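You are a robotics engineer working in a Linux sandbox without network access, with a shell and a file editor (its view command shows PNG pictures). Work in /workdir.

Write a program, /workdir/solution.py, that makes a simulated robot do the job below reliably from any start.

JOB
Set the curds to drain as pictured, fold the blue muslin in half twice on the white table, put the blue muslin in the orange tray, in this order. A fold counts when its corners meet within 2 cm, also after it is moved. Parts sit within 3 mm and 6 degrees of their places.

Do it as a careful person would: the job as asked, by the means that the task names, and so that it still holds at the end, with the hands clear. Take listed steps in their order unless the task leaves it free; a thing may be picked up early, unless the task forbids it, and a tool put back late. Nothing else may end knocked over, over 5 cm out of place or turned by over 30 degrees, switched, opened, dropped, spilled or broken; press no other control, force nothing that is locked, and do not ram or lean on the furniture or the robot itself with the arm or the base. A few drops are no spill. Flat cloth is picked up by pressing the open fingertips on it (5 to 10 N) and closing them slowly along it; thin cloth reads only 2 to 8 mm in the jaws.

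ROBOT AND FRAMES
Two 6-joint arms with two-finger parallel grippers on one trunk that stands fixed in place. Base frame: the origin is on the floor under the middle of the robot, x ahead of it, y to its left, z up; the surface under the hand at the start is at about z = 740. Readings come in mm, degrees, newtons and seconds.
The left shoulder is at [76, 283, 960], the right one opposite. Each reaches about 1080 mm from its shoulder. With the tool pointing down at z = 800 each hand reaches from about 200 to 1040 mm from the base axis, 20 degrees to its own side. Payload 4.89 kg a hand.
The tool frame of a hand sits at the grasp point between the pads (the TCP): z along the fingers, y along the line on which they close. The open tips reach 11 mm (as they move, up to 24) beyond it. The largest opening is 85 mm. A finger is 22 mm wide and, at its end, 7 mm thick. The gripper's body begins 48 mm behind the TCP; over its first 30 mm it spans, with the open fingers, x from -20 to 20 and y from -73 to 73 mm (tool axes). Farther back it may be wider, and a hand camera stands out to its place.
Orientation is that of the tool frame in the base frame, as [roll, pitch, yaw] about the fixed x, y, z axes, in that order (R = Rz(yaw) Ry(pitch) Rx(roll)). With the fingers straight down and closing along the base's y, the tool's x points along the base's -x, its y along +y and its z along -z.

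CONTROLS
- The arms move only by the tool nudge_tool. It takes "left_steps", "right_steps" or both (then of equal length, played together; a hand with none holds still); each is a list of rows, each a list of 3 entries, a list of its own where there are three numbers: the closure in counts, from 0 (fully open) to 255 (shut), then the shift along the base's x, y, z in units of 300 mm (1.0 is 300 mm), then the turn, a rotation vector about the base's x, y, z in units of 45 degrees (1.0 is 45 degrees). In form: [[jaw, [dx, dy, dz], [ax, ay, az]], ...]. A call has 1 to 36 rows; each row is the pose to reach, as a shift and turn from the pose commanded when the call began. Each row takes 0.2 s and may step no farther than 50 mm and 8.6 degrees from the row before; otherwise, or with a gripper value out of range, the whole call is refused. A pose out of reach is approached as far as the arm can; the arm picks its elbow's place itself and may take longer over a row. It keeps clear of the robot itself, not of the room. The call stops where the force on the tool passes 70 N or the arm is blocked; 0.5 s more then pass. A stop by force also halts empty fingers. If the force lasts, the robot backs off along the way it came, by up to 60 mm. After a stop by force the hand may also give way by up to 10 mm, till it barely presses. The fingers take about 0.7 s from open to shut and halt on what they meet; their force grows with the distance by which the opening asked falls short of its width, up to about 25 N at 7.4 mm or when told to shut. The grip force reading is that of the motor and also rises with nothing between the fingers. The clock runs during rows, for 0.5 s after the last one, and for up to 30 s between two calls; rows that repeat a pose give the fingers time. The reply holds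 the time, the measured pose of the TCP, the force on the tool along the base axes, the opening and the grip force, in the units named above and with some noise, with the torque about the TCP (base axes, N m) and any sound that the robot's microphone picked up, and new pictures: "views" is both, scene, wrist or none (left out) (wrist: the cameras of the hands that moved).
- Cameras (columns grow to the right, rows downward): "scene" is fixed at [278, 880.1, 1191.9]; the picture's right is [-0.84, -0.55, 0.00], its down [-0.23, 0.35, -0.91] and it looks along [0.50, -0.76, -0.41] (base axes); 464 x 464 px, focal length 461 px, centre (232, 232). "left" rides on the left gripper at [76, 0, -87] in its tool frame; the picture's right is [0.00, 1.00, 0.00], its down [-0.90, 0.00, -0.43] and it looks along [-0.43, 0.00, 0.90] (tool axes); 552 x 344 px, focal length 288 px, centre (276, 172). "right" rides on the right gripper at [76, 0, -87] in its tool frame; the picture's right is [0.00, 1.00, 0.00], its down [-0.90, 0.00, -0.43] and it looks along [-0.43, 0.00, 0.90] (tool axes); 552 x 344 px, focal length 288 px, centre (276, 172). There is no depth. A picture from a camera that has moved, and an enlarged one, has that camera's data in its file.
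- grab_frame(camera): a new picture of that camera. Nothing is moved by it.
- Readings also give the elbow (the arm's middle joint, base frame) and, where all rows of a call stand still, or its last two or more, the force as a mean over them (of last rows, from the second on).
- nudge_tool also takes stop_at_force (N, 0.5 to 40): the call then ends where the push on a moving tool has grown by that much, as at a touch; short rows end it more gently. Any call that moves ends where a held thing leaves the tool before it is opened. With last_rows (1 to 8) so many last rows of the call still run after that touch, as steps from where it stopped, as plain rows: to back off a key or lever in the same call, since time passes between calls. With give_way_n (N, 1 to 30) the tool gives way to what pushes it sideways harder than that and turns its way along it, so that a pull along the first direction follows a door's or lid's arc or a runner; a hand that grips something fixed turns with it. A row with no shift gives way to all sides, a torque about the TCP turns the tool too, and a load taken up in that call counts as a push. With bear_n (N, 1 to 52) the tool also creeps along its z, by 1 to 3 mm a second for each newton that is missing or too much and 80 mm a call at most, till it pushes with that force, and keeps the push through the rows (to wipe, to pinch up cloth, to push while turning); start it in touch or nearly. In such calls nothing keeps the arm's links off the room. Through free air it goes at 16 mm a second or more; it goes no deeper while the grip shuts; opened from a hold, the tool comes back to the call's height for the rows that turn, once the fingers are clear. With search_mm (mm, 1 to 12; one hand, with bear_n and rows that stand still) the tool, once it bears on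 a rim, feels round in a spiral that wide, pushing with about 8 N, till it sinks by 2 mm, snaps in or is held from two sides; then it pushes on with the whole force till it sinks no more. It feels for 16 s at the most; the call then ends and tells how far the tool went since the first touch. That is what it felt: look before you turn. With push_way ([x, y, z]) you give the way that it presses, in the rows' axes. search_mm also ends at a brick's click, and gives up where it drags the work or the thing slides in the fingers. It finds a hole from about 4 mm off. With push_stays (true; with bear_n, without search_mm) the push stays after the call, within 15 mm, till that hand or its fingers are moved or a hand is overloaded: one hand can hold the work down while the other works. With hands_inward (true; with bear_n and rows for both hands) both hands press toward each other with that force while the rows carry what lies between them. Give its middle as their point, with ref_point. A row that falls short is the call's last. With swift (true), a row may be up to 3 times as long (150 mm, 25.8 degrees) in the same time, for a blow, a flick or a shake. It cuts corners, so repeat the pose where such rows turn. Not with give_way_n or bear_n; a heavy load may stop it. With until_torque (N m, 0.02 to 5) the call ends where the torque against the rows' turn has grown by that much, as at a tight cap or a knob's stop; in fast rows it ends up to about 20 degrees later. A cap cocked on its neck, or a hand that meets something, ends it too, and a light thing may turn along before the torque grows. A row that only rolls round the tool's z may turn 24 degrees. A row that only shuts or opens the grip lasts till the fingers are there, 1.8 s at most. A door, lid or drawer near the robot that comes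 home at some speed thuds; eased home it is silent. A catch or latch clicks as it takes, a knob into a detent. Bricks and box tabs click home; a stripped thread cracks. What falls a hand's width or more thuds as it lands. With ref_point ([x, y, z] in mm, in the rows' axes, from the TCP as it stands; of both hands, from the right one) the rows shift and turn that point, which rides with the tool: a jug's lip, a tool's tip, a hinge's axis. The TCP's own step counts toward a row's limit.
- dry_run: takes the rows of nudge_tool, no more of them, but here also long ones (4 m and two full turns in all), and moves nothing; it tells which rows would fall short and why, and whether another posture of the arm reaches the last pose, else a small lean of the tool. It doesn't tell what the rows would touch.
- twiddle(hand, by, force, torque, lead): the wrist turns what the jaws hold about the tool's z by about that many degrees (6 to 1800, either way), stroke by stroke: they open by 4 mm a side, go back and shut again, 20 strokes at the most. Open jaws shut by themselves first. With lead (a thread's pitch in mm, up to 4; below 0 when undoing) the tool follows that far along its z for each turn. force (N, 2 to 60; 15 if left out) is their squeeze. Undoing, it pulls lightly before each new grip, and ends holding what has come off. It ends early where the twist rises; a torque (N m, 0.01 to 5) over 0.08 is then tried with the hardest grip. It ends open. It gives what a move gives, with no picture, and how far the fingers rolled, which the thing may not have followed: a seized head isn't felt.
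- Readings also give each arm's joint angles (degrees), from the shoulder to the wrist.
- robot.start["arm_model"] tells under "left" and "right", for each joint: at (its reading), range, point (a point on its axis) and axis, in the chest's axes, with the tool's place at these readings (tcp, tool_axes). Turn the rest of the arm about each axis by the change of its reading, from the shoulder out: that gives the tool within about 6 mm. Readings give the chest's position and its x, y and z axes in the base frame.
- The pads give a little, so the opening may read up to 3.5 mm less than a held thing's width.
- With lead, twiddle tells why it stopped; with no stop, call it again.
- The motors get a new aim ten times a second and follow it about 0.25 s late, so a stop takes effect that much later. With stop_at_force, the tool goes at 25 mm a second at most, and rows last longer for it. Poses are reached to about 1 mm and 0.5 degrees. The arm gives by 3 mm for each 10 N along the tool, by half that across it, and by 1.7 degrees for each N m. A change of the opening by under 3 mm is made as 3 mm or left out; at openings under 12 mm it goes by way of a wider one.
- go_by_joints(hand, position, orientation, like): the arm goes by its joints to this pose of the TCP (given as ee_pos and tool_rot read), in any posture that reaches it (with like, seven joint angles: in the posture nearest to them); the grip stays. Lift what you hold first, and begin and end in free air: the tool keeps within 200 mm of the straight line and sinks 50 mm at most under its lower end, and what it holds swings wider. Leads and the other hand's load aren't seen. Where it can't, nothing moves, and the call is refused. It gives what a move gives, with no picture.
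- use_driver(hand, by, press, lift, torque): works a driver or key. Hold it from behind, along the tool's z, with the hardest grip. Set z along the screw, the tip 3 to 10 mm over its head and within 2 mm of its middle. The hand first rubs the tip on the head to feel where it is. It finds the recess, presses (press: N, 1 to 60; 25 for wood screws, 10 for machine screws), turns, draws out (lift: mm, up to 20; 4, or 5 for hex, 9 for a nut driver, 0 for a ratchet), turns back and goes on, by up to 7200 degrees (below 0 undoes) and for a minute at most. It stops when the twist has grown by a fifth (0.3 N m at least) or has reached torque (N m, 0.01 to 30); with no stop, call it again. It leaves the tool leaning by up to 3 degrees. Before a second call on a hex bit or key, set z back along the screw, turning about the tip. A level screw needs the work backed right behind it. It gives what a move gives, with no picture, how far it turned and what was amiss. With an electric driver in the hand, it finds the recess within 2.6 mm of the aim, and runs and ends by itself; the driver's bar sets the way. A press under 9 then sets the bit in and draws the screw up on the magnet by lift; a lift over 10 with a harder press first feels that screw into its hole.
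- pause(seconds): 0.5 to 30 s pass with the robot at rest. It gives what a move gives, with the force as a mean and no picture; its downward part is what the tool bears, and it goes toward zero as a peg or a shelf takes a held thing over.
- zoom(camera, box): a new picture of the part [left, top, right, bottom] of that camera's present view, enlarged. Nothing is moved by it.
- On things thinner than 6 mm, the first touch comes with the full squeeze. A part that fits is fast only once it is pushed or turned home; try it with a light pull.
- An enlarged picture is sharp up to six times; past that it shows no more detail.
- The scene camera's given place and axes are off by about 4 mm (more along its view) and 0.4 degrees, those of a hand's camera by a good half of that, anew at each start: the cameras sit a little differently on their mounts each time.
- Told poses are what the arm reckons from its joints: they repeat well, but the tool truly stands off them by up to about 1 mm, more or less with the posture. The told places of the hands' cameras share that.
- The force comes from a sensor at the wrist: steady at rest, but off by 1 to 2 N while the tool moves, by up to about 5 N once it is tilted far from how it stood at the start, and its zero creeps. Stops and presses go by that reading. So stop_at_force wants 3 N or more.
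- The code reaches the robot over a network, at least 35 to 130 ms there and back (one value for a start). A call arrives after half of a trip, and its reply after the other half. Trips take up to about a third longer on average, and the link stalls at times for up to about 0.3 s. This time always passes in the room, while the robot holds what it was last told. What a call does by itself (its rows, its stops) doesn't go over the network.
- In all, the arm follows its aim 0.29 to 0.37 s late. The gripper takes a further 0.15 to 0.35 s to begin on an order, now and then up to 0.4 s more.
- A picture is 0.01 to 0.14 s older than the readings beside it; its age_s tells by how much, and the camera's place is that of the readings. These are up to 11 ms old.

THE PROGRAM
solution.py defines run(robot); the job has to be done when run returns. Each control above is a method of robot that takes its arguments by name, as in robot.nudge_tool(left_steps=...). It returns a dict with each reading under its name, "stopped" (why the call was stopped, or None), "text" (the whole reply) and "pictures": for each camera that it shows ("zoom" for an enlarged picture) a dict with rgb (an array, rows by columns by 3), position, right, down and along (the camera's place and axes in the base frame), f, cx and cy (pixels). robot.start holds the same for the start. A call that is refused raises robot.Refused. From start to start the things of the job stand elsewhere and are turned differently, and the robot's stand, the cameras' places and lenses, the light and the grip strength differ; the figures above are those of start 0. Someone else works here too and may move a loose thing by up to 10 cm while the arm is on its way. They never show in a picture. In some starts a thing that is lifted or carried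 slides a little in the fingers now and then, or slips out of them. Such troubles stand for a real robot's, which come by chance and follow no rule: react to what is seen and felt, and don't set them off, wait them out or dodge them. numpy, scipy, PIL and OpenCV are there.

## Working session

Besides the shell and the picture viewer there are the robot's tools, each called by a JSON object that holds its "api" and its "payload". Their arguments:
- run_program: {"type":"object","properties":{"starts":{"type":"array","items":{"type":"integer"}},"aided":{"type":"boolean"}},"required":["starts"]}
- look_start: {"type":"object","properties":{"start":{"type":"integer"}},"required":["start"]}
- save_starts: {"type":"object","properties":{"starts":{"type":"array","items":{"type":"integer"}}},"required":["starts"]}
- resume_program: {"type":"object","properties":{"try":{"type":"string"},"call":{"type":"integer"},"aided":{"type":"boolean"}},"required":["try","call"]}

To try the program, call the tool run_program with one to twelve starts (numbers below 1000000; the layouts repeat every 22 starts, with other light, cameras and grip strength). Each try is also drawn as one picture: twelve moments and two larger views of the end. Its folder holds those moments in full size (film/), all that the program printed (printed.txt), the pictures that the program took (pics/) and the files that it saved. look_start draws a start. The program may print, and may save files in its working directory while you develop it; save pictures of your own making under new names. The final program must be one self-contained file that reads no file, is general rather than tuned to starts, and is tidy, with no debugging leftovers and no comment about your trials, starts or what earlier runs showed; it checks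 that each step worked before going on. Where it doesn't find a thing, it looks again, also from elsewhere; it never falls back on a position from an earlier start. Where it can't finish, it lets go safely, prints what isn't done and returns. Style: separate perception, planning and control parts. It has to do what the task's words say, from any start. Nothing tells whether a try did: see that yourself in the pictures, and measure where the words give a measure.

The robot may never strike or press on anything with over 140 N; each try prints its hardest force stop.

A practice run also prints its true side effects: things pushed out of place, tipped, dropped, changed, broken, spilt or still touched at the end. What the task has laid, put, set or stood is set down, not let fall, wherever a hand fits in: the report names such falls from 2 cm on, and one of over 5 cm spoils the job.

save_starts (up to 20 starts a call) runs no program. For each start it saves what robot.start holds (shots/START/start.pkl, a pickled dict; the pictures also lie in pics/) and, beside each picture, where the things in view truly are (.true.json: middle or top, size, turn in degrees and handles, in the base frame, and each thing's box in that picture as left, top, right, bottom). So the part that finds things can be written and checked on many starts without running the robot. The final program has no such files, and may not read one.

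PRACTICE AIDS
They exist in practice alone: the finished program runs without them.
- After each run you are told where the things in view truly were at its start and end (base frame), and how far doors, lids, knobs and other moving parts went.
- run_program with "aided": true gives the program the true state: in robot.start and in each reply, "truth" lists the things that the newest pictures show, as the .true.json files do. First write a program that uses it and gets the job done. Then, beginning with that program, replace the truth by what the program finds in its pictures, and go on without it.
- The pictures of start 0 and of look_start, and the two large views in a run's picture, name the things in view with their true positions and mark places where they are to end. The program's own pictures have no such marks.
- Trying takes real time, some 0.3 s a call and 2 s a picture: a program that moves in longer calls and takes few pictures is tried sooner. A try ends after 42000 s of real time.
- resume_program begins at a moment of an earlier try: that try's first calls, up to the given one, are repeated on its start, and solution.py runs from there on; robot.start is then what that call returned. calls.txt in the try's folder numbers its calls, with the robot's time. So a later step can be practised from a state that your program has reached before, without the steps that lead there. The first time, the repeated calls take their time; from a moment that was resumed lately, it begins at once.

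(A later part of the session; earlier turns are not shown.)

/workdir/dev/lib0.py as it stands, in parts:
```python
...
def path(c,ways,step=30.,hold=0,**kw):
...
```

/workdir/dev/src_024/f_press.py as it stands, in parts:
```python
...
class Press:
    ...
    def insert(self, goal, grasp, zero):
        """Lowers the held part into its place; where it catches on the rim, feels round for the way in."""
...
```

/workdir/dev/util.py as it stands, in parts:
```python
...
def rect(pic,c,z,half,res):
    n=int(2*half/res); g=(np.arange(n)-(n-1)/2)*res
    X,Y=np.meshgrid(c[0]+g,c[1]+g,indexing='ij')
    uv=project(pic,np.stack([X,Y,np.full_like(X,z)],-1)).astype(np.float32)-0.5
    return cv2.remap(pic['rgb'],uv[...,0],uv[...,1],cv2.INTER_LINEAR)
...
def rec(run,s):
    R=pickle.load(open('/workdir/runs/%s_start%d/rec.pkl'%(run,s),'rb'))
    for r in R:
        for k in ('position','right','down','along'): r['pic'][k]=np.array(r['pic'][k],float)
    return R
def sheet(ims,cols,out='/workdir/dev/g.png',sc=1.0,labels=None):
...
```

{"api": "run_program", "payload": {"starts": [0,1,2,3,4,5,6,7], "aided": true}}

```text
start 0: the program ran to its end; ended at 115 s after 66 calls; force stops 0; side effects: none; picture: runs/025_start0/film.png
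truly, at the start (base frame, mm): green curd mould middle [851.0, 190.0, 770.0], turned -96.0 degrees; stemmed follower middle [787.0, 323.0, 770.0], turned -85.0 degrees; ring weight middle [772.0, 421.0, 750.0], turned -90.0 degrees; yellow curd mould middle [937.0, 199.0, 770.0], turned -91.0 degrees; stemmed follower middle [772.0, 215.0, 770.0], turned -78.0 degrees; ring weight middle [865.0, 404.0, 750.0], turned -60.0 degrees; red curd mould middle [652.0, 107.0, 770.0], turned -90.0 degrees; stemmed follower middle [888.0, 331.0, 770.0], turned -89.0 degrees; ring weight middle [954.0, 401.0, 750.0], turned -82.0 degrees; pressing bar middle [679.0, 297.0, 746.0], turned -73.0 degrees; blue muslin middle [836.0, -121.0, 740.0], its own corners [[681.0, 38.0, 741.0], [678.0, -265.0, 741.0], [982.0, -273.0, 741.0], [984.0, 29.0, 742.0]], 100% lying open; white table top [950.0, -70.0, 740.0], turned -90.0 degrees; cloth tray top [800.0, -436.0, 744.0], turned -72.0 degrees; orange tray middle [800.0, -436.0, 755.0], turned -72.0 degrees
truly, at the end (base frame, mm): green curd mould middle [851.0, 190.0, 770.0], turned -96.0 degrees; stemmed follower middle [787.0, 323.0, 770.0], turned -85.0 degrees; ring weight middle [772.0, 421.0, 750.0], turned -90.0 degrees; yellow curd mould middle [937.0, 199.0, 770.0], turned -91.0 degrees; stemmed follower middle [772.0, 215.0, 770.0], turned -78.0 degrees; ring weight middle [865.0, 404.0, 750.0], turned -60.0 degrees; red curd mould middle [652.0, 107.0, 770.0], turned -90.0 degrees; stemmed follower middle [888.0, 331.0, 770.0], turned -89.0 degrees; ring weight middle [954.0, 401.0, 750.0], turned -82.0 degrees; pressing bar middle [679.0, 297.0, 746.0], turned -73.0 degrees; blue muslin middle [807.0, -439.0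, 749.0], its own corners [[752.0, -507.0, 746.0], [745.0, -497.0, 749.0], [742.0, -502.0, 747.0], [764.0, -529.0, 745.0]], 27% lying open; white table top [950.0, -70.0, 740.0], turned -90.0 degrees; cloth tray top [800.0, -436.0, 744.0], turned -72.0 degrees; orange tray middle [800.0, -436.0, 755.0], turned -72.0 degrees

start 1: the program ran to its end; ended at 100 s after 52 calls; force stops 0; side effects: none; picture: runs/025_start1/film.png
truly, at the start (base frame, mm): green curd mould middle [849.0, 198.0, 770.0], turned -85.0 degrees; stemmed follower middle [720.0, 286.0, 770.0], turned -89.0 degrees; ring weight middle [759.0, 383.0, 750.0], turned -80.0 degrees; yellow curd mould middle [942.0, 202.0, 770.0], turned -111.0 degrees; stemmed follower middle [790.0, 273.0, 770.0], turned -89.0 degrees; ring weight middle [845.0, 362.0, 750.0], turned -90.0 degrees; red curd mould middle [758.0, 185.0, 770.0], turned -64.0 degrees; stemmed follower middle [916.0, 291.0, 770.0], turned -80.0 degrees; ring weight middle [954.0, 367.0, 750.0], turned -109.0 degrees; pressing bar middle [657.0, 266.0, 746.0], turned -92.0 degrees; blue muslin middle [836.0, -121.0, 740.0], its own corners [[681.0, 38.0, 741.0], [678.0, -265.0, 741.0], [982.0, -273.0, 741.0], [984.0, 29.0, 742.0]], 100% lying open; white table top [950.0, -70.0, 740.0], turned -90.0 degrees; cloth tray top [919.0, -432.0, 744.0], turned -94.0 degrees
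truly, at the end (base frame, mm): green curd mould middle [849.0, 198.0, 770.0], turned -85.0 degrees; stemmed follower middle [720.0, 286.0, 770.0], turned -89.0 degrees; ring weight middle [759.0, 383.0, 750.0], turned -80.0 degrees; yellow curd mould middle [942.0, 202.0, 770.0], turned -111.0 degrees; stemmed follower middle [790.0, 273.0, 770.0], turned -89.0 degrees; ring weight middle [845.0, 362.0, 750.0], turned -90.0 degrees; red curd mould middle [758.0, 185.0, 770.0], turned -64.0 degrees; stemmed follower middle [916.0, 291.0, 770.0], turned -80.0 degrees; ring weight middle [954.0, 367.0, 750.0], turned -109.0 degrees; pressing bar middle [657.0, 266.0, 746.0], turned -92.0 degrees; blue muslin middle [659.0, -221.0, 746.0], its own corners [[593.0, -201.0, 747.0], [582.0, -256.0, 739.0], [580.0, -260.0, 738.0], [600.0, -195.0, 745.0]], 22% lying open; white table top [950.0, -70.0, 740.0], turned -90.0 degrees; cloth tray top [919.0, -432.0, 744.0], turned -94.0 degrees

start 2: the program ran to its end; ended at 134 s after 70 calls; force stops 0; side effects: none; picture: runs/025_start2/film.png
truly, at the start (base frame, mm): green curd mould middle [851.0, 185.0, 770.0], turned -101.0 degrees; stemmed follower middle [767.0, 240.0, 770.0], turned -111.0 degrees; ring weight middle [766.0, 361.0, 750.0], turned -80.0 degrees; yellow curd mould middle [939.0, 213.0, 770.0], turned -82.0 degrees; stemmed follower middle [842.0, 299.0, 770.0], turned -86.0 degrees; ring weight middle [844.0, 393.0, 750.0], turned -66.0 degrees; red curd mould middle [676.0, 99.0, 770.0], turned -75.0 degrees; stemmed follower middle [952.0, 295.0, 770.0], turned -97.0 degrees; ring weight middle [936.0, 370.0, 750.0], turned -78.0 degrees; pressing bar middle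 [689.0, 309.0, 746.0], turned -84.0 degrees; blue muslin middle [836.0, -121.0, 740.0], its own corners [[681.0, 38.0, 741.0], [678.0, -265.0, 741.0], [982.0, -273.0, 741.0], [984.0, 29.0, 742.0]], 100% lying open; white table top [950.0, -70.0, 740.0], turned -90.0 degrees; cloth tray top [947.0, -468.0, 744.0], turned -124.0 degrees
truly, at the end (base frame, mm): green curd mould middle [851.0, 185.0, 770.0], turned -101.0 degrees; stemmed follower middle [767.0, 240.0, 770.0], turned -111.0 degrees; ring weight middle [766.0, 361.0, 750.0], turned -80.0 degrees; yellow curd mould middle [939.0, 213.0, 770.0], turned -82.0 degrees; stemmed follower middle [842.0, 299.0, 770.0], turned -86.0 degrees; ring weight middle [844.0, 393.0, 750.0], turned -66.0 degrees; red curd mould middle [676.0, 99.0, 770.0], turned -75.0 degrees; stemmed follower middle [952.0, 295.0, 770.0], turned -97.0 degrees; ring weight middle [936.0, 370.0, 750.0], turned -78.0 degrees; pressing bar middle [689.0, 309.0, 746.0], turned -84.0 degrees; blue muslin middle [954.0, -524.0, 753.0], its own corners [[868.0, -526.0, 756.0], [946.0, -582.0, 747.0], [955.0, -590.0, 749.0], [871.0, -523.0, 756.0]], 20% lying open; white table top [950.0, -70.0, 740.0], turned -90.0 degrees; cloth tray top [947.0, -468.0, 744.0], turned -124.0 degrees; orange tray middle [947.0, -468.0, 755.0], turned -124.0 degrees

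start 3: the program ran to its end; ended at 101 s after 52 calls; force stops 0; side effects: none; picture: runs/025_start3/film.png
truly, at the start (base frame, mm): green curd mould middle [847.0, 181.0, 770.0], turned -78.0 degrees; stemmed follower middle [749.0, 284.0, 770.0], turned -84.0 degrees; ring weight middle [766.0, 387.0, 750.0], turned -63.0 degrees; yellow curd mould middle [938.0, 202.0, 770.0], turned -104.0 degrees; stemmed follower middle [874.0, 311.0, 770.0], turned -86.0 degrees; ring weight middle [855.0, 408.0, 750.0], turned -119.0 degrees; red curd mould middle [752.0, 192.0, 770.0], turned -90.0 degrees; stemmed follower middle [1021.0, 283.0, 770.0], turned -80.0 degrees; ring weight middle [956.0, 383.0, 750.0], turned -77.0 degrees; pressing bar middle [682.0, 245.0, 746.0], turned -85.0 degrees; blue muslin middle [836.0, -121.0, 740.0], its own corners [[681.0, 38.0, 741.0], [678.0, -265.0, 741.0], [982.0, -273.0, 741.0], [984.0, 29.0, 742.0]], 100% lying open; white table top [950.0, -70.0, 740.0], turned -90.0 degrees; cloth tray top [867.0, -447.0, 744.0], turned -114.0 degrees; old wedge middle [717.0, 764.0, 752.0], turned 10.0 degrees; mustard portion middle [600.0, 765.0, 752.0], turned -90.0 degrees
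truly, at the end (base frame, mm): green curd mould middle [847.0, 181.0, 770.0], turned -78.0 degrees; stemmed follower middle [749.0, 284.0, 770.0], turned -84.0 degrees; ring weight middle [766.0, 387.0, 750.0], turned -63.0 degrees; yellow curd mould middle [938.0, 202.0, 770.0], turned -104.0 degrees; stemmed follower middle [874.0, 311.0, 770.0], turned -86.0 degrees; ring weight middle [855.0, 408.0, 750.0], turned -119.0 degrees; red curd mould middle [752.0, 192.0, 770.0], turned -90.0 degrees; stemmed follower middle [1021.0, 283.0, 770.0], turned -80.0 degrees; ring weight middle [956.0, 383.0, 750.0], turned -77.0 degrees; pressing bar middle [682.0, 245.0, 746.0], turned -85.0 degrees; blue muslin middle [647.0, -225.0, 745.0], its own corners [[564.0, -204.0, 732.0], [573.0, -244.0, 728.0], [572.0, -249.0, 726.0], [579.0, -189.0, 741.0]], 23% lying open; white table top [950.0, -70.0, 740.0], turned -90.0 degrees; cloth tray top [867.0, -447.0, 744.0], turned -114.0 degrees

start 4: the program ran to its end; ended at 74 s after 39 calls; force stops 0; side effects: wj muslin is still touched; picture: runs/025_start4/film.png
truly, at the start (base frame, mm): green curd mould middle [850.0, 182.0, 770.0], turned -93.0 degrees; stemmed follower middle [752.0, 331.0, 770.0], turned -62.0 degrees; ring weight middle [841.0, 433.0, 750.0], turned -109.0 degrees; yellow curd mould middle [941.0, 187.0, 770.0], turned -105.0 degrees; stemmed follower middle [855.0, 262.0, 770.0], turned -91.0 degrees; ring weight middle [864.0, 361.0, 750.0], turned -74.0 degrees; red curd mould middle [765.0, 194.0, 770.0], turned -88.0 degrees; stemmed follower middle [945.0, 280.0, 770.0], turned -70.0 degrees; ring weight middle [970.0, 400.0, 750.0], turned -108.0 degrees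; pressing bar middle [661.0, 228.0, 746.0], turned -76.0 degrees; blue muslin middle [836.0, -121.0, 740.0], its own corners [[681.0, 38.0, 741.0], [678.0, -265.0, 741.0], [982.0, -273.0, 741.0], [984.0, 30.0, 742.0]], 100% lying open; white table top [950.0, -70.0, 740.0], turned -90.0 degrees; cloth tray top [872.0, -462.0, 744.0], turned -65.0 degrees
truly, at the end (base frame, mm): green curd mould middle [850.0, 182.0, 770.0], turned -93.0 degrees; stemmed follower middle [752.0, 331.0, 770.0], turned -62.0 degrees; ring weight middle [841.0, 433.0, 750.0], turned -109.0 degrees; yellow curd mould middle [941.0, 187.0, 770.0], turned -105.0 degrees; stemmed follower middle [855.0, 262.0, 770.0], turned -91.0 degrees; ring weight middle [864.0, 361.0, 750.0], turned -74.0 degrees; red curd mould middle [765.0, 194.0, 770.0], turned -88.0 degrees; stemmed follower middle [945.0, 280.0, 770.0], turned -70.0 degrees; ring weight middle [970.0, 400.0, 750.0], turned -108.0 degrees; pressing bar middle [661.0, 228.0, 746.0], turned -76.0 degrees; blue muslin middle [658.0, -122.0, 741.0], its own corners [[585.0, 36.0, 741.0], [585.0, -267.0, 739.0], [586.0, -272.0, 736.0], [589.0, 30.0, 740.0]], 54% lying open; white table top [950.0, -70.0, 740.0], turned -90.0 degrees; cloth tray top [872.0, -462.0, 744.0], turned -65.0 degrees; orange tray middle [872.0, -462.0, 755.0], turned -65.0 degrees

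start 5: the program ran to its end; ended at 72 s after 39 calls; force stops 0; side effects: none; picture: runs/025_start5/film.png
truly, at the start (base frame, mm): green curd mould middle [851.0, 174.0, 770.0], turned -85.0 degrees; stemmed follower middle [766.0, 305.0, 770.0], turned -88.0 degrees; ring weight middle [817.0, 431.0, 750.0], turned -87.0 degrees; yellow curd mould middle [956.0, 181.0, 770.0], turned -68.0 degrees; stemmed follower middle [853.0, 277.0, 770.0], turned -88.0 degrees; ring weight middle [877.0, 357.0, 750.0], turned -95.0 degrees; red curd mould middle [756.0, 189.0, 770.0], turned -116.0 degrees; stemmed follower middle [937.0, 280.0, 770.0], turned -80.0 degrees; ring weight middle [957.0, 356.0, 750.0], turned -86.0 degrees; pressing bar middle [651.0, 303.0, 746.0], turned -95.0 degrees; blue muslin middle [836.0, -121.0, 740.0], its own corners [[681.0, 38.0, 741.0], [678.0, -265.0, 741.0], [982.0, -273.0, 741.0], [984.0, 29.0, 742.0]], 100% lying open; white table top [950.0, -70.0, 740.0], turned -90.0 degrees; cloth tray top [883.0, -441.0, 744.0], turned -122.0 degrees; orange tray middle [883.0, -441.0, 755.0], turned -122.0 degrees
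truly, at the end (base frame, mm): green curd mould middle [851.0, 174.0, 770.0], turned -85.0 degrees; stemmed follower middle [766.0, 305.0, 770.0], turned -88.0 degrees; ring weight middle [817.0, 431.0, 750.0], turned -87.0 degrees; yellow curd mould middle [956.0, 181.0, 770.0], turned -68.0 degrees; stemmed follower middle [853.0, 277.0, 770.0], turned -88.0 degrees; ring weight middle [877.0, 357.0, 750.0], turned -95.0 degrees; red curd mould middle [756.0, 189.0, 770.0], turned -116.0 degrees; stemmed follower middle [937.0, 280.0, 770.0], turned -80.0 degrees; ring weight middle [957.0, 356.0, 750.0], turned -86.0 degrees; pressing bar middle [651.0, 303.0, 746.0], turned -95.0 degrees; blue muslin middle [657.0, -121.0, 741.0], its own corners [[585.0, 37.0, 741.0], [584.0, -266.0, 739.0], [585.0, -271.0, 734.0], [589.0, 31.0, 740.0]], 53% lying open; white table top [950.0, -70.0, 740.0], turned -90.0 degrees; orange tray middle [883.0, -441.0, 755.0], turned -122.0 degrees

start 6: the program ran to its end; ended at 71 s after 41 calls; force stops 0; side effects: none; picture: runs/025_start6/film.png
truly, at the start (base frame, mm): green curd mould middle [840.0, 195.0, 770.0], turned -87.0 degrees; stemmed follower middle [778.0, 302.0, 770.0], turned -106.0 degrees; ring weight middle [783.0, 402.0, 750.0], turned -92.0 degrees; yellow curd mould middle [949.0, 184.0, 770.0], turned -100.0 degrees; stemmed follower middle [878.0, 339.0, 770.0], turned -91.0 degrees; ring weight middle [867.0, 416.0, 750.0], turned -71.0 degrees; red curd mould middle [761.0, 195.0, 770.0], turned -80.0 degrees; stemmed follower middle [938.0, 259.0, 770.0], turned -90.0 degrees; ring weight middle [962.0, 377.0, 750.0], turned -114.0 degrees; pressing bar middle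 [661.0, 225.0, 746.0], turned -87.0 degrees; blue muslin middle [836.0, -121.0, 740.0], its own corners [[681.0, 38.0, 741.0], [678.0, -265.0, 741.0], [982.0, -273.0, 741.0], [984.0, 29.0, 742.0]], 100% lying open; white table top [950.0, -70.0, 740.0], turned -90.0 degrees; cloth tray top [820.0, -440.0, 744.0], turned -105.0 degrees; mustard portion middle [600.0, 765.0, 752.0], turned -90.0 degrees
truly, at the end (base frame, mm): green curd mould middle [840.0, 195.0, 770.0], turned -87.0 degrees; stemmed follower middle [778.0, 302.0, 770.0], turned -106.0 degrees; ring weight middle [783.0, 402.0, 750.0], turned -92.0 degrees; yellow curd mould middle [949.0, 184.0, 770.0], turned -100.0 degrees; stemmed follower middle [878.0, 339.0, 770.0], turned -91.0 degrees; ring weight middle [867.0, 416.0, 750.0], turned -71.0 degrees; red curd mould middle [761.0, 195.0, 770.0], turned -80.0 degrees; stemmed follower middle [938.0, 259.0, 770.0], turned -90.0 degrees; ring weight middle [962.0, 377.0, 750.0], turned -114.0 degrees; pressing bar middle [661.0, 225.0, 746.0], turned -87.0 degrees; blue muslin middle [658.0, -124.0, 741.0], its own corners [[585.0, 34.0, 740.0], [585.0, -269.0, 739.0], [586.0, -275.0, 736.0], [587.0, 27.0, 740.0]], 54% lying open; white table top [950.0, -70.0, 740.0], turned -90.0 degrees; cloth tray top [820.0, -440.0, 744.0], turned -105.0 degrees; orange tray middle [820.0, -440.0, 755.0], turned -105.0 degrees

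start 7: the program ran to its end; ended at 65 s after 39 calls; force stops 0; side effects: none; picture: runs/025_start7/film.png
truly, at the start (base frame, mm): green curd mould middle [847.0, 216.0, 770.0], turned -88.0 degrees; stemmed follower middle [755.0, 280.0, 770.0], turned -100.0 degrees; ring weight middle [864.0, 441.0, 750.0], turned -77.0 degrees; yellow curd mould middle [936.0, 212.0, 770.0], turned -105.0 degrees; stemmed follower middle [857.0, 341.0, 770.0], turned -81.0 degrees; ring weight middle [756.0, 361.0, 750.0], turned -81.0 degrees; red curd mould middle [660.0, 95.0, 770.0], turned -75.0 degrees; stemmed follower middle [1011.0, 325.0, 770.0], turned -99.0 degrees; ring weight middle [921.0, 378.0, 750.0], turned -90.0 degrees; pressing bar middle [686.0, 258.0, 746.0], turned -93.0 degrees; blue muslin middle [836.0, -121.0, 740.0], its own corners [[681.0, 38.0, 741.0], [678.0, -265.0, 741.0], [982.0, -273.0, 741.0], [984.0, 29.0, 742.0]], 100% lying open; white table top [950.0, -70.0, 740.0], turned -90.0 degrees; cloth tray top [937.0, -432.0, 744.0], turned -76.0 degrees
truly, at the end (base frame, mm): green curd mould middle [847.0, 216.0, 770.0], turned -88.0 degrees; stemmed follower middle [755.0, 280.0, 770.0], turned -100.0 degrees; ring weight middle [864.0, 441.0, 750.0], turned -77.0 degrees; yellow curd mould middle [936.0, 212.0, 770.0], turned -105.0 degrees; stemmed follower middle [857.0, 341.0, 770.0], turned -81.0 degrees; ring weight middle [756.0, 361.0, 750.0], turned -81.0 degrees; red curd mould middle [660.0, 95.0, 770.0], turned -75.0 degrees; stemmed follower middle [1011.0, 325.0, 770.0], turned -99.0 degrees; ring weight middle [921.0, 378.0, 750.0], turned -90.0 degrees; pressing bar middle [686.0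, 258.0, 746.0], turned -93.0 degrees; blue muslin middle [658.0, -122.0, 741.0], its own corners [[585.0, 35.0, 741.0], [585.0, -267.0, 739.0], [586.0, -273.0, 737.0], [590.0, 29.0, 740.0]], 54% lying open; white table top [950.0, -70.0, 740.0], turned -90.0 degrees; cloth tray top [937.0, -432.0, 744.0], turned -76.0 degrees; orange tray middle [937.0, -432.0, 755.0], turned -76.0 degrees
```

```bash
cd /workdir; python3 dev/st.py 025 fold1,clampA,mid,arc,open,fold2,clamp4,end; grep -A22 "NOTE fold1" runs/025_start4/log.txt | cut -c1-200; grep -A26 "NOTE pinchB" runs/025_start0/log.txt | cut -c1-200
```

```text
0: {yaw=45} | fold1 A(-15,32,0) B(-16,-270,-4) dA(-4,5,1) dB(-1,5,4) | clampA B+(0,0) w2.0 | B+(-4,12) | B+(-2,16) | arc *32* e(10,-16,25) | open *37* e(4,-26,17) | fold2 *30* e(0,-22,0) B(-21,-2) dA(-2,13,1) dB(2,3,2) | clamp4 *39* e(-1,-25,6) w3.5 | end *37* e(14,-18,-2) top773
1: {yaw=0} | fold1 A(-16,34,-2) B(-16,-268,-4) dA(-4,5,1) dB(0,5,5) | clampA B+(0,0) w2.0 | B+(-4,11) | B+(-4,10) | arc *26* e(6,-5,24) | open *30* e(4,3,27) | fold2 *68* e(16,60,8) B(-20,-2) dA(-7,-6,2) dB(2,4,1) | <uslin in the tray; the second fold came out askew.>
2: {yaw=45, short=20, rise=30, sweep=0} | fold1 A(-16,31,-1) B(-16,-272,-4) dA(-3,6,0) dB(-1,5,3) | clampA B+(0,0) w2.0 | B+(-4,12) | B+(-6,15) | arc *31* e(12,-16,22) | open *29* e(6,-2,26) | fold2 *61* e(-14,-6,50) B(-39,-33) dA(-15,-8,-18) dB(0,5,4) | clamp4 *60* e(-40,-6,37) w4.8 | end *108* e(-81,62,8) top790 | <lin in the tray; the muslin came open in the tray.>
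3: {yaw=0, short=20, rise=30, sweep=0} | fold1 A(-15,31,0) B(-14,-272,-2) dA(-4,6,1) dB(-1,6,1) | clampA B+(0,0) w2.0 | B+(-4,14) | B+(-4,18) | arc *31* e(8,-16,24) | open *30* e(6,-8,26) | fold2 *62* e(-1,50,10) B(-28,-14) dA(-15,-15,-9) dB(1,5,2) | <uslin in the tray; the second fold came out askew.>
4: {keep=right, yaw=180, lean=15, pitch=15} | fold1 A(-14,32,0) B(-16,-270,-4) dA(-4,5,1) dB(-1,5,3) | < the muslin in the tray; the left hand fell short.>
5: {keep=right, yaw=180, lean=15, pitch=15, sweep=0} | fold1 A(-14,34,0) B(-16,-268,-4) dA(-4,6,1) dB(-1,5,5) | < the muslin in the tray; the left hand fell short.>
6: {keep=right, yaw=150, lean=15, pitch=15, sweep=0, short=15, rise=26} | fold1 A(-15,30,-1) B(-16,-272,-4) dA(-2,7,0) dB(-1,6,3) | < the muslin in the tray; the left hand fell short.>
7: {keep=right, yaw=180, lean=0, pitch=15, slack=7} | fold1 A(-14,32,0) B(-16,-270,-3) dA(-4,6,1) dB(-1,5,2) | < the muslin in the tray; the left hand fell short.>
NOTE fold1 [[[585.0, 35.0, 741.0], [585.0, -267.0, 739.0], [586.0, -272.0, 736.0], [589.0, 30.0, 740.0]], 764.0, [30.0, 2.0], [0.0, 30.8]]
#34 67.5 left [627.8, -107.1, 1023.7] [179.9, 0.3, -179.5] F [0.3, 0.8, -0.1] w 85.2 0.1  
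KEEP 2 folded
FOLD1 [ -16.7   32.7  -14.4 -269.9  134.  -270.5  131.1   19.8] Box(centre=array([  55.4, -122.4,    0. ]), size=array([159., 315.]), yaw=1.0997587442398071)
#36 70.2 left [577.7, -136.6, 966.3] [157.7, 8.2, 130.7] F [-0.1, 0.0, -0.3] w 63.2 0.0  
Not done: the muslin's second fold, putting the muslin in the tray; the left hand fell short.
#37 71.2 right [731.6, -271.6, 772.8] [150.2, -0.2, -89.8] F [-0.7, 1.2, 2.2] w 2.0 30.8  
#38 72.7 right [731.6, -271.6, 772.7] [150.2, -0.2, -89.8] F [-1.1, 1.1, 1.9] w 22.0 0.1  
#39 73.7 right [735.0, -271.8, 777.5] [150.2, -0.2, -89.8] F [-0.8, 1.2, 0.7] w 22.0 0.0  
NOTE pinchB [[[586.0, 36.0, 749.0], [585.0, -267.0, 739.0], [586.0, -272.0, 736.0], [590.0, 30.0, 747.0]], 763.0, [2.0, 2.0], [24.9, 24.8]]
#40 69.0 left [721.2, -112.1, 887.7] [165.5, 3.3, -67.0] F [-5.1, 1.0, -0.3] w 2.0 24.2  
#40 69.0 right [580.1, -114.7, 870.4] [170.4, 60.0, 169.2] F [3.3, 0.0, -2.7] w 2.0 24.8  
   CLOTH [[594, -116, 875], [582, -256, 740], [582, -260, 739], [598, -116, 873]] 877.0 0.29
NOTE mid [[[594.0, -116.0, 875.0], [582.0, -256.0, 740.0], [582.0, -260.0, 739.0], [598.0, -116.0, 873.0]], 877.0, [2.0, 2.0], [24.2, 24.8]]
KEEP 3 mid 0
#42 72.9 left [717.1, -252.9, 780.6] [173.1, -7.0, -44.6] F [-8.4, 1.7, 0.7] w 2.0 24.5  
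#42 72.9 right [582.1, -258.6, 768.5] [119.7, -0.2, 90.3] F [4.8, -0.5, -3.1] w 2.0 24.9  
   CLOTH [[590, -268, 763], [584, -252, 738], [582, -255, 736], [595, -271, 761]] 774.0 0.23
NOTE mid [[[590.0, -268.0, 763.0], [584.0, -252.0, 738.0], [582.0, -255.0, 736.0], [595.0, -271.0, 761.0]], 774.0, [2.0, 2.0], [24.5, 24.9]]
KEEP 4 mid 4
NOTE arc [[[590.0, -268.0, 763.0], [584.0, -252.0, 738.0], [582.0, -255.0, 736.0], [595.0, -271.0, 761.0]], 774.0, [2.0, 2.0], [24.5, 24.9]]
#44 75.1 left [717.4, -253.0, 780.4] [172.9, -6.8, -44.7] F [-1.0, 0.2, 1.1] w 26.0 0.0  
   CLOTH [[588, -268, 763], [583, -248, 738], [582, -251, 735], [593, -271, 760]] 774.0 0.23
#45 76.8 left [728.8, -232.7, 889.4] [173.2, -8.8, -44.1] F [-1.7, 0.1, 0.5] w 26.0 0.2  
#46 81.0 left [690.8, -18.9, 963.5] [-180.0, 0.2, 179.6] F [-0.6, 0.4, 0.5] w 85.1 0.0  
#47 82.4 right [580.2, -258.0, 767.5] [120.0, 0.0, 90.6] F [-1.8, 0.4, -3.3] w 16.1 0.1  
   CLOTH [[585, -269, 757], [581, -247, 740], [579, -251, 739], [584, -280, 756]] 774.0 0.26
NOTE open [[[585.0, -269.0, 757.0], [581.0, -247.0, 740.0], [579.0, -251.0, 739.0], [584.0, -280.0, 756.0]], 774.0, [85.1, 16.1], [0.0, 0.1]]
#48 84.5 right [522.5, -258.0, 754.3] [120.0, 0.0, 90.2] F [-1.8, 0.2, -3.4] w 45.1 0.1  
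   CLOTH [[579, -265, 739], [581, -248, 740], [579, -251, 738], [581, -278, 738]] 774.0 0.26
#49 86.1 left [625.8, -168.4, 1024.7] [180.0, -0.1, -179.8] F [-0.4, 0.7, 0.1] w 85.1 0.0  
KEEP 5 folded
NOTE fold2 [[[579.0, -265.0, 739.0], [581.0, -248.0, 740.0], [579.0, -251.0, 738.0], [581.0, -278.0, 738.0]], 774.0, [85.1, 45.1], [0.0, 0.2]]
FOLD2 [   5.2 -131.7  -20.2 -275.8  114.4 -317.7  154.4 -175.1] Box(centre=array([  62.5, -223.3,    0. ]), size=array([166.7, 154.5]), yaw=-17.642608642578125)
#51 89.6 left [600.1, 330.1, 999.7] [-179.8, 0.2, 179.7] F [-0.6, 0.3, 0.1] w 85.1 0.1  
#52 91.7 right [575.2, -268.1, 751.6] [120.0, 0.1, 114.7] F [-2.3, 0.4, -3.3] w 60.5 0.1  
```

```bash
cd /workdir; python3 - <<'E'
import sys; sys.path.insert(0,'/workdir/dev')
from util import *
ims=[];lab=[]
for s in (0,1,2,3):
  R=rec('025',s)
  for t in ('mid 0','mid 4'):
    r=[r for r in R if r['tag']==t][-1]; ims.append(cv2.resize(r['pic']['rgb'],None,fx=.7,fy=.7,interpolation=cv2.INTER_AREA)); lab.append('%d %s'%(s,t))
  r=[r for r in R if r['tag']=='folded'][-1]
  ims.append(rect(r['pic'],(660,-200),745,120,1)); lab.append(s)
sheet(ims,3,labels=lab)
E
```

```text
(no output)
```

View /workdir/dev/g.png

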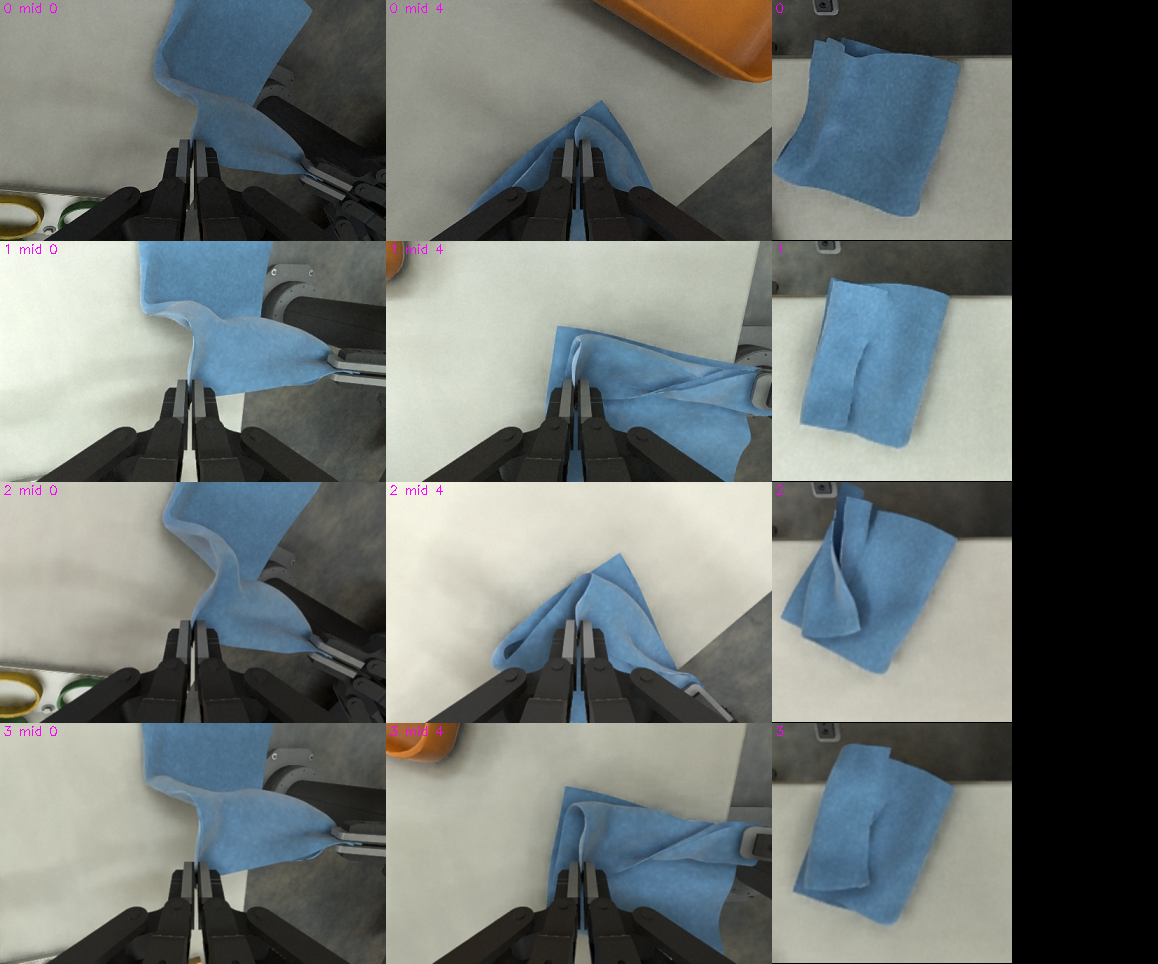

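```bash
cd /workdir && mkdir -p dev/src_025 && cp dev/src/* dev/src_025/ && cp dev/src/z_dev.py /tmp/z_dev_025.py && cp dev/src_024/* dev/src/ && ls -la dev/src && cat dev/mk.sh && cat dev/conf.py && cat /tmp/z_dev_025.py
```

```text
total 96
drwxr-xr-x 2 agent agent  4096 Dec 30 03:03 .
drwxr-xr-x 6 agent agent  4096 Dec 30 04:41 ..
-rw-r--r-- 1 agent agent  2723 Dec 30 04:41 a_head.py
-rw-r--r-- 1 agent agent 10900 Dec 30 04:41 b_see.py
-rw-r--r-- 1 agent agent  5091 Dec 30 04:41 c_held.py
-rw-r--r-- 1 agent agent  4535 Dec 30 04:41 c_map.py
-rw-r--r-- 1 agent agent  7724 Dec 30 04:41 d_plan.py
-rw-r--r-- 1 agent agent  3026 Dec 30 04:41 d_sheet.py
-rw-r--r-- 1 agent agent  7406 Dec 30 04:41 e_control.py
-rw-r--r-- 1 agent agent 11305 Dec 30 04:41 f_press.py
-rw-r--r-- 1 agent agent 12619 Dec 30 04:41 g_muslin.py
-rw-r--r-- 1 agent agent   835 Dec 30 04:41 y_run.py
-rw-r--r-- 1 agent agent  3376 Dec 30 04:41 z_dev.py
cd /workdir
if [ "$1" = final ]; then cat dev/src/[a-y]_*.py | grep -v '  #D$' > solution.py
else cat dev/src/[a-y]_*.py > solution.py; sed '/^#CONF/r dev/conf.py' dev/src/z_dev.py >> solution.py; fi
python3 -m py_compile solution.py
MODE = "cloth"
R = dict(keep="right", yaw=180, lean=15, pitch=15)
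VARIANTS = {0: dict(yaw=45), 1: dict(yaw=0), 2: dict(yaw=45, short=20, rise=30, sweep=0), 3: dict(yaw=0, short=20, rise=30, sweep=0),
            4: R, 5: dict(R, sweep=0), 6: dict(R, yaw=150, sweep=0, short=15, rise=26), 7: dict(R, lean=0, slack=7)}
import json, pickle, traceback
np.set_printoptions(precision=1, suppress=True, linewidth=200)
LOG = open('log.txt', 'w'); REC = []; TRUTH = [None]
def print(*a):
    LOG.write(' '.join(str(x) for x in a) + '\n'); LOG.flush()
def KEEP(tag, view, hands, *more):
    REC.append(dict(tag=tag, pic=dict(rgb=view.rgb.astype(np.uint8), position=view.told_origin, right=view.told_axes[0], down=view.told_axes[1], along=view.told_axes[2], f=view.told_focal, cx=view.centre[0], cy=view.centre[1]), opening=view.opening, mount=dict(hands.mount), pose={h: tuple(hands.pose(h)[:2]) for h in SIDE}, truth=TRUTH[0], more=more))
    print('KEEP', len(REC) - 1, tag)
class Spy:
    def __init__(s, robot):
        s.robot = robot; s.start = robot.start; s.Refused = robot.Refused; s.known = []; s.n = 0; s.cloth = None; s.see(robot.start, True)
    def see(s, r, quiet=False):
        T = r.get('truth') or []
        if T: TRUTH[0] = T
        for t in T:
            if t['name'] == 'blue muslin':
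                C = np.array(t['own_corners'])
                if s.cloth is None or np.abs(C - s.cloth).max() > 3:
                    s.cloth = C; print('   CLOTH', C.astype(int).tolist(), t['top_z'], t['lies_open'])
            elif 'centre' in t:
                key = (t['name'], t['centre'], t['tilt'])
                if key not in s.known:
                    s.known.append(key)
                    if not quiet: print('   T', t['name'], [int(x) for x in t['centre']], t['yaw'], 'tilt', t['tilt'])
    def __getattr__(s, name):
        def call(**kw):
            r = getattr(s.robot, name)(**kw); s.n += 1
            if name in ('nudge_tool', 'pause'):
                for h in ('left', 'right'):
                    if h + '_steps' in kw:
                        print('#%d' % s.n, r['time'], h, r[h + '_ee_pos'], r[h + '_tool_rot'], 'F', r[h + '_force'], 'w', r[h + '_grip_width'], r[h + '_grasp_force'], (r['stopped'] or '')[:60], r.get('sound', ''))
            s.see(r); return r
        return call
def NOTE(tag, hands):
    t = [t for t in hands.state.get('truth', []) if t['name'] == 'blue muslin']
    if t: print('NOTE', tag, json.dumps([t[0]['own_corners'], t[0]['top_z'], [hands.state[h + '_grip_width'] for h in SIDE], [hands.state[h + '_grasp_force'] for h in SIDE]]))
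def PEEK(hands, tag, half):
    robot = hands.robot; pic = robot.start['pictures'].get('scene') or robot.grab_frame(camera='scene')['pictures']['scene']
    pose = hands.pose('right'); P = pose.position + 24 * pose.rotation[:, 2]
    P = P - 100 * Z if tag == 'hang' else level(P + (70 * X if tag == 'end' else 0), 755)
    u, v = View(pic, 85).project(P); w = max(39, half * pic['f'] / np.linalg.norm(P - pic['position']))
    u = np.clip(u, w, 464 - w); v = np.clip(v, w, 464 - w); print('PEEK', tag)
    robot.cloth = None
    r = robot.zoom(camera='scene', box=[int(u - w), int(v - w), int(u + w), int(v + w)])
    KEEP('peek ' + tag, View(r['pictures']['zoom'], 85), hands)
STARTS={(606,349):0,(642,390):1,(623,270):2,(690,405):3,(687,326):4,(560,331):5,(376,645):6,(515,328):7,(675,423):8,(369,643):9,(652,351):10,(619,328):11}
#CONF
_run = run
def run(robot):
    p = robot.start['left_ee_pos']; v = VARIANTS.get(STARTS.get((int(p[0]), int(p[1]))), {}); TUNE.update(v); print('VAR', v)
    try: _run(Spy(robot))
    except Exception: print(traceback.format_exc())
    pickle.dump(REC, open('rec.pkl', 'wb'))
```

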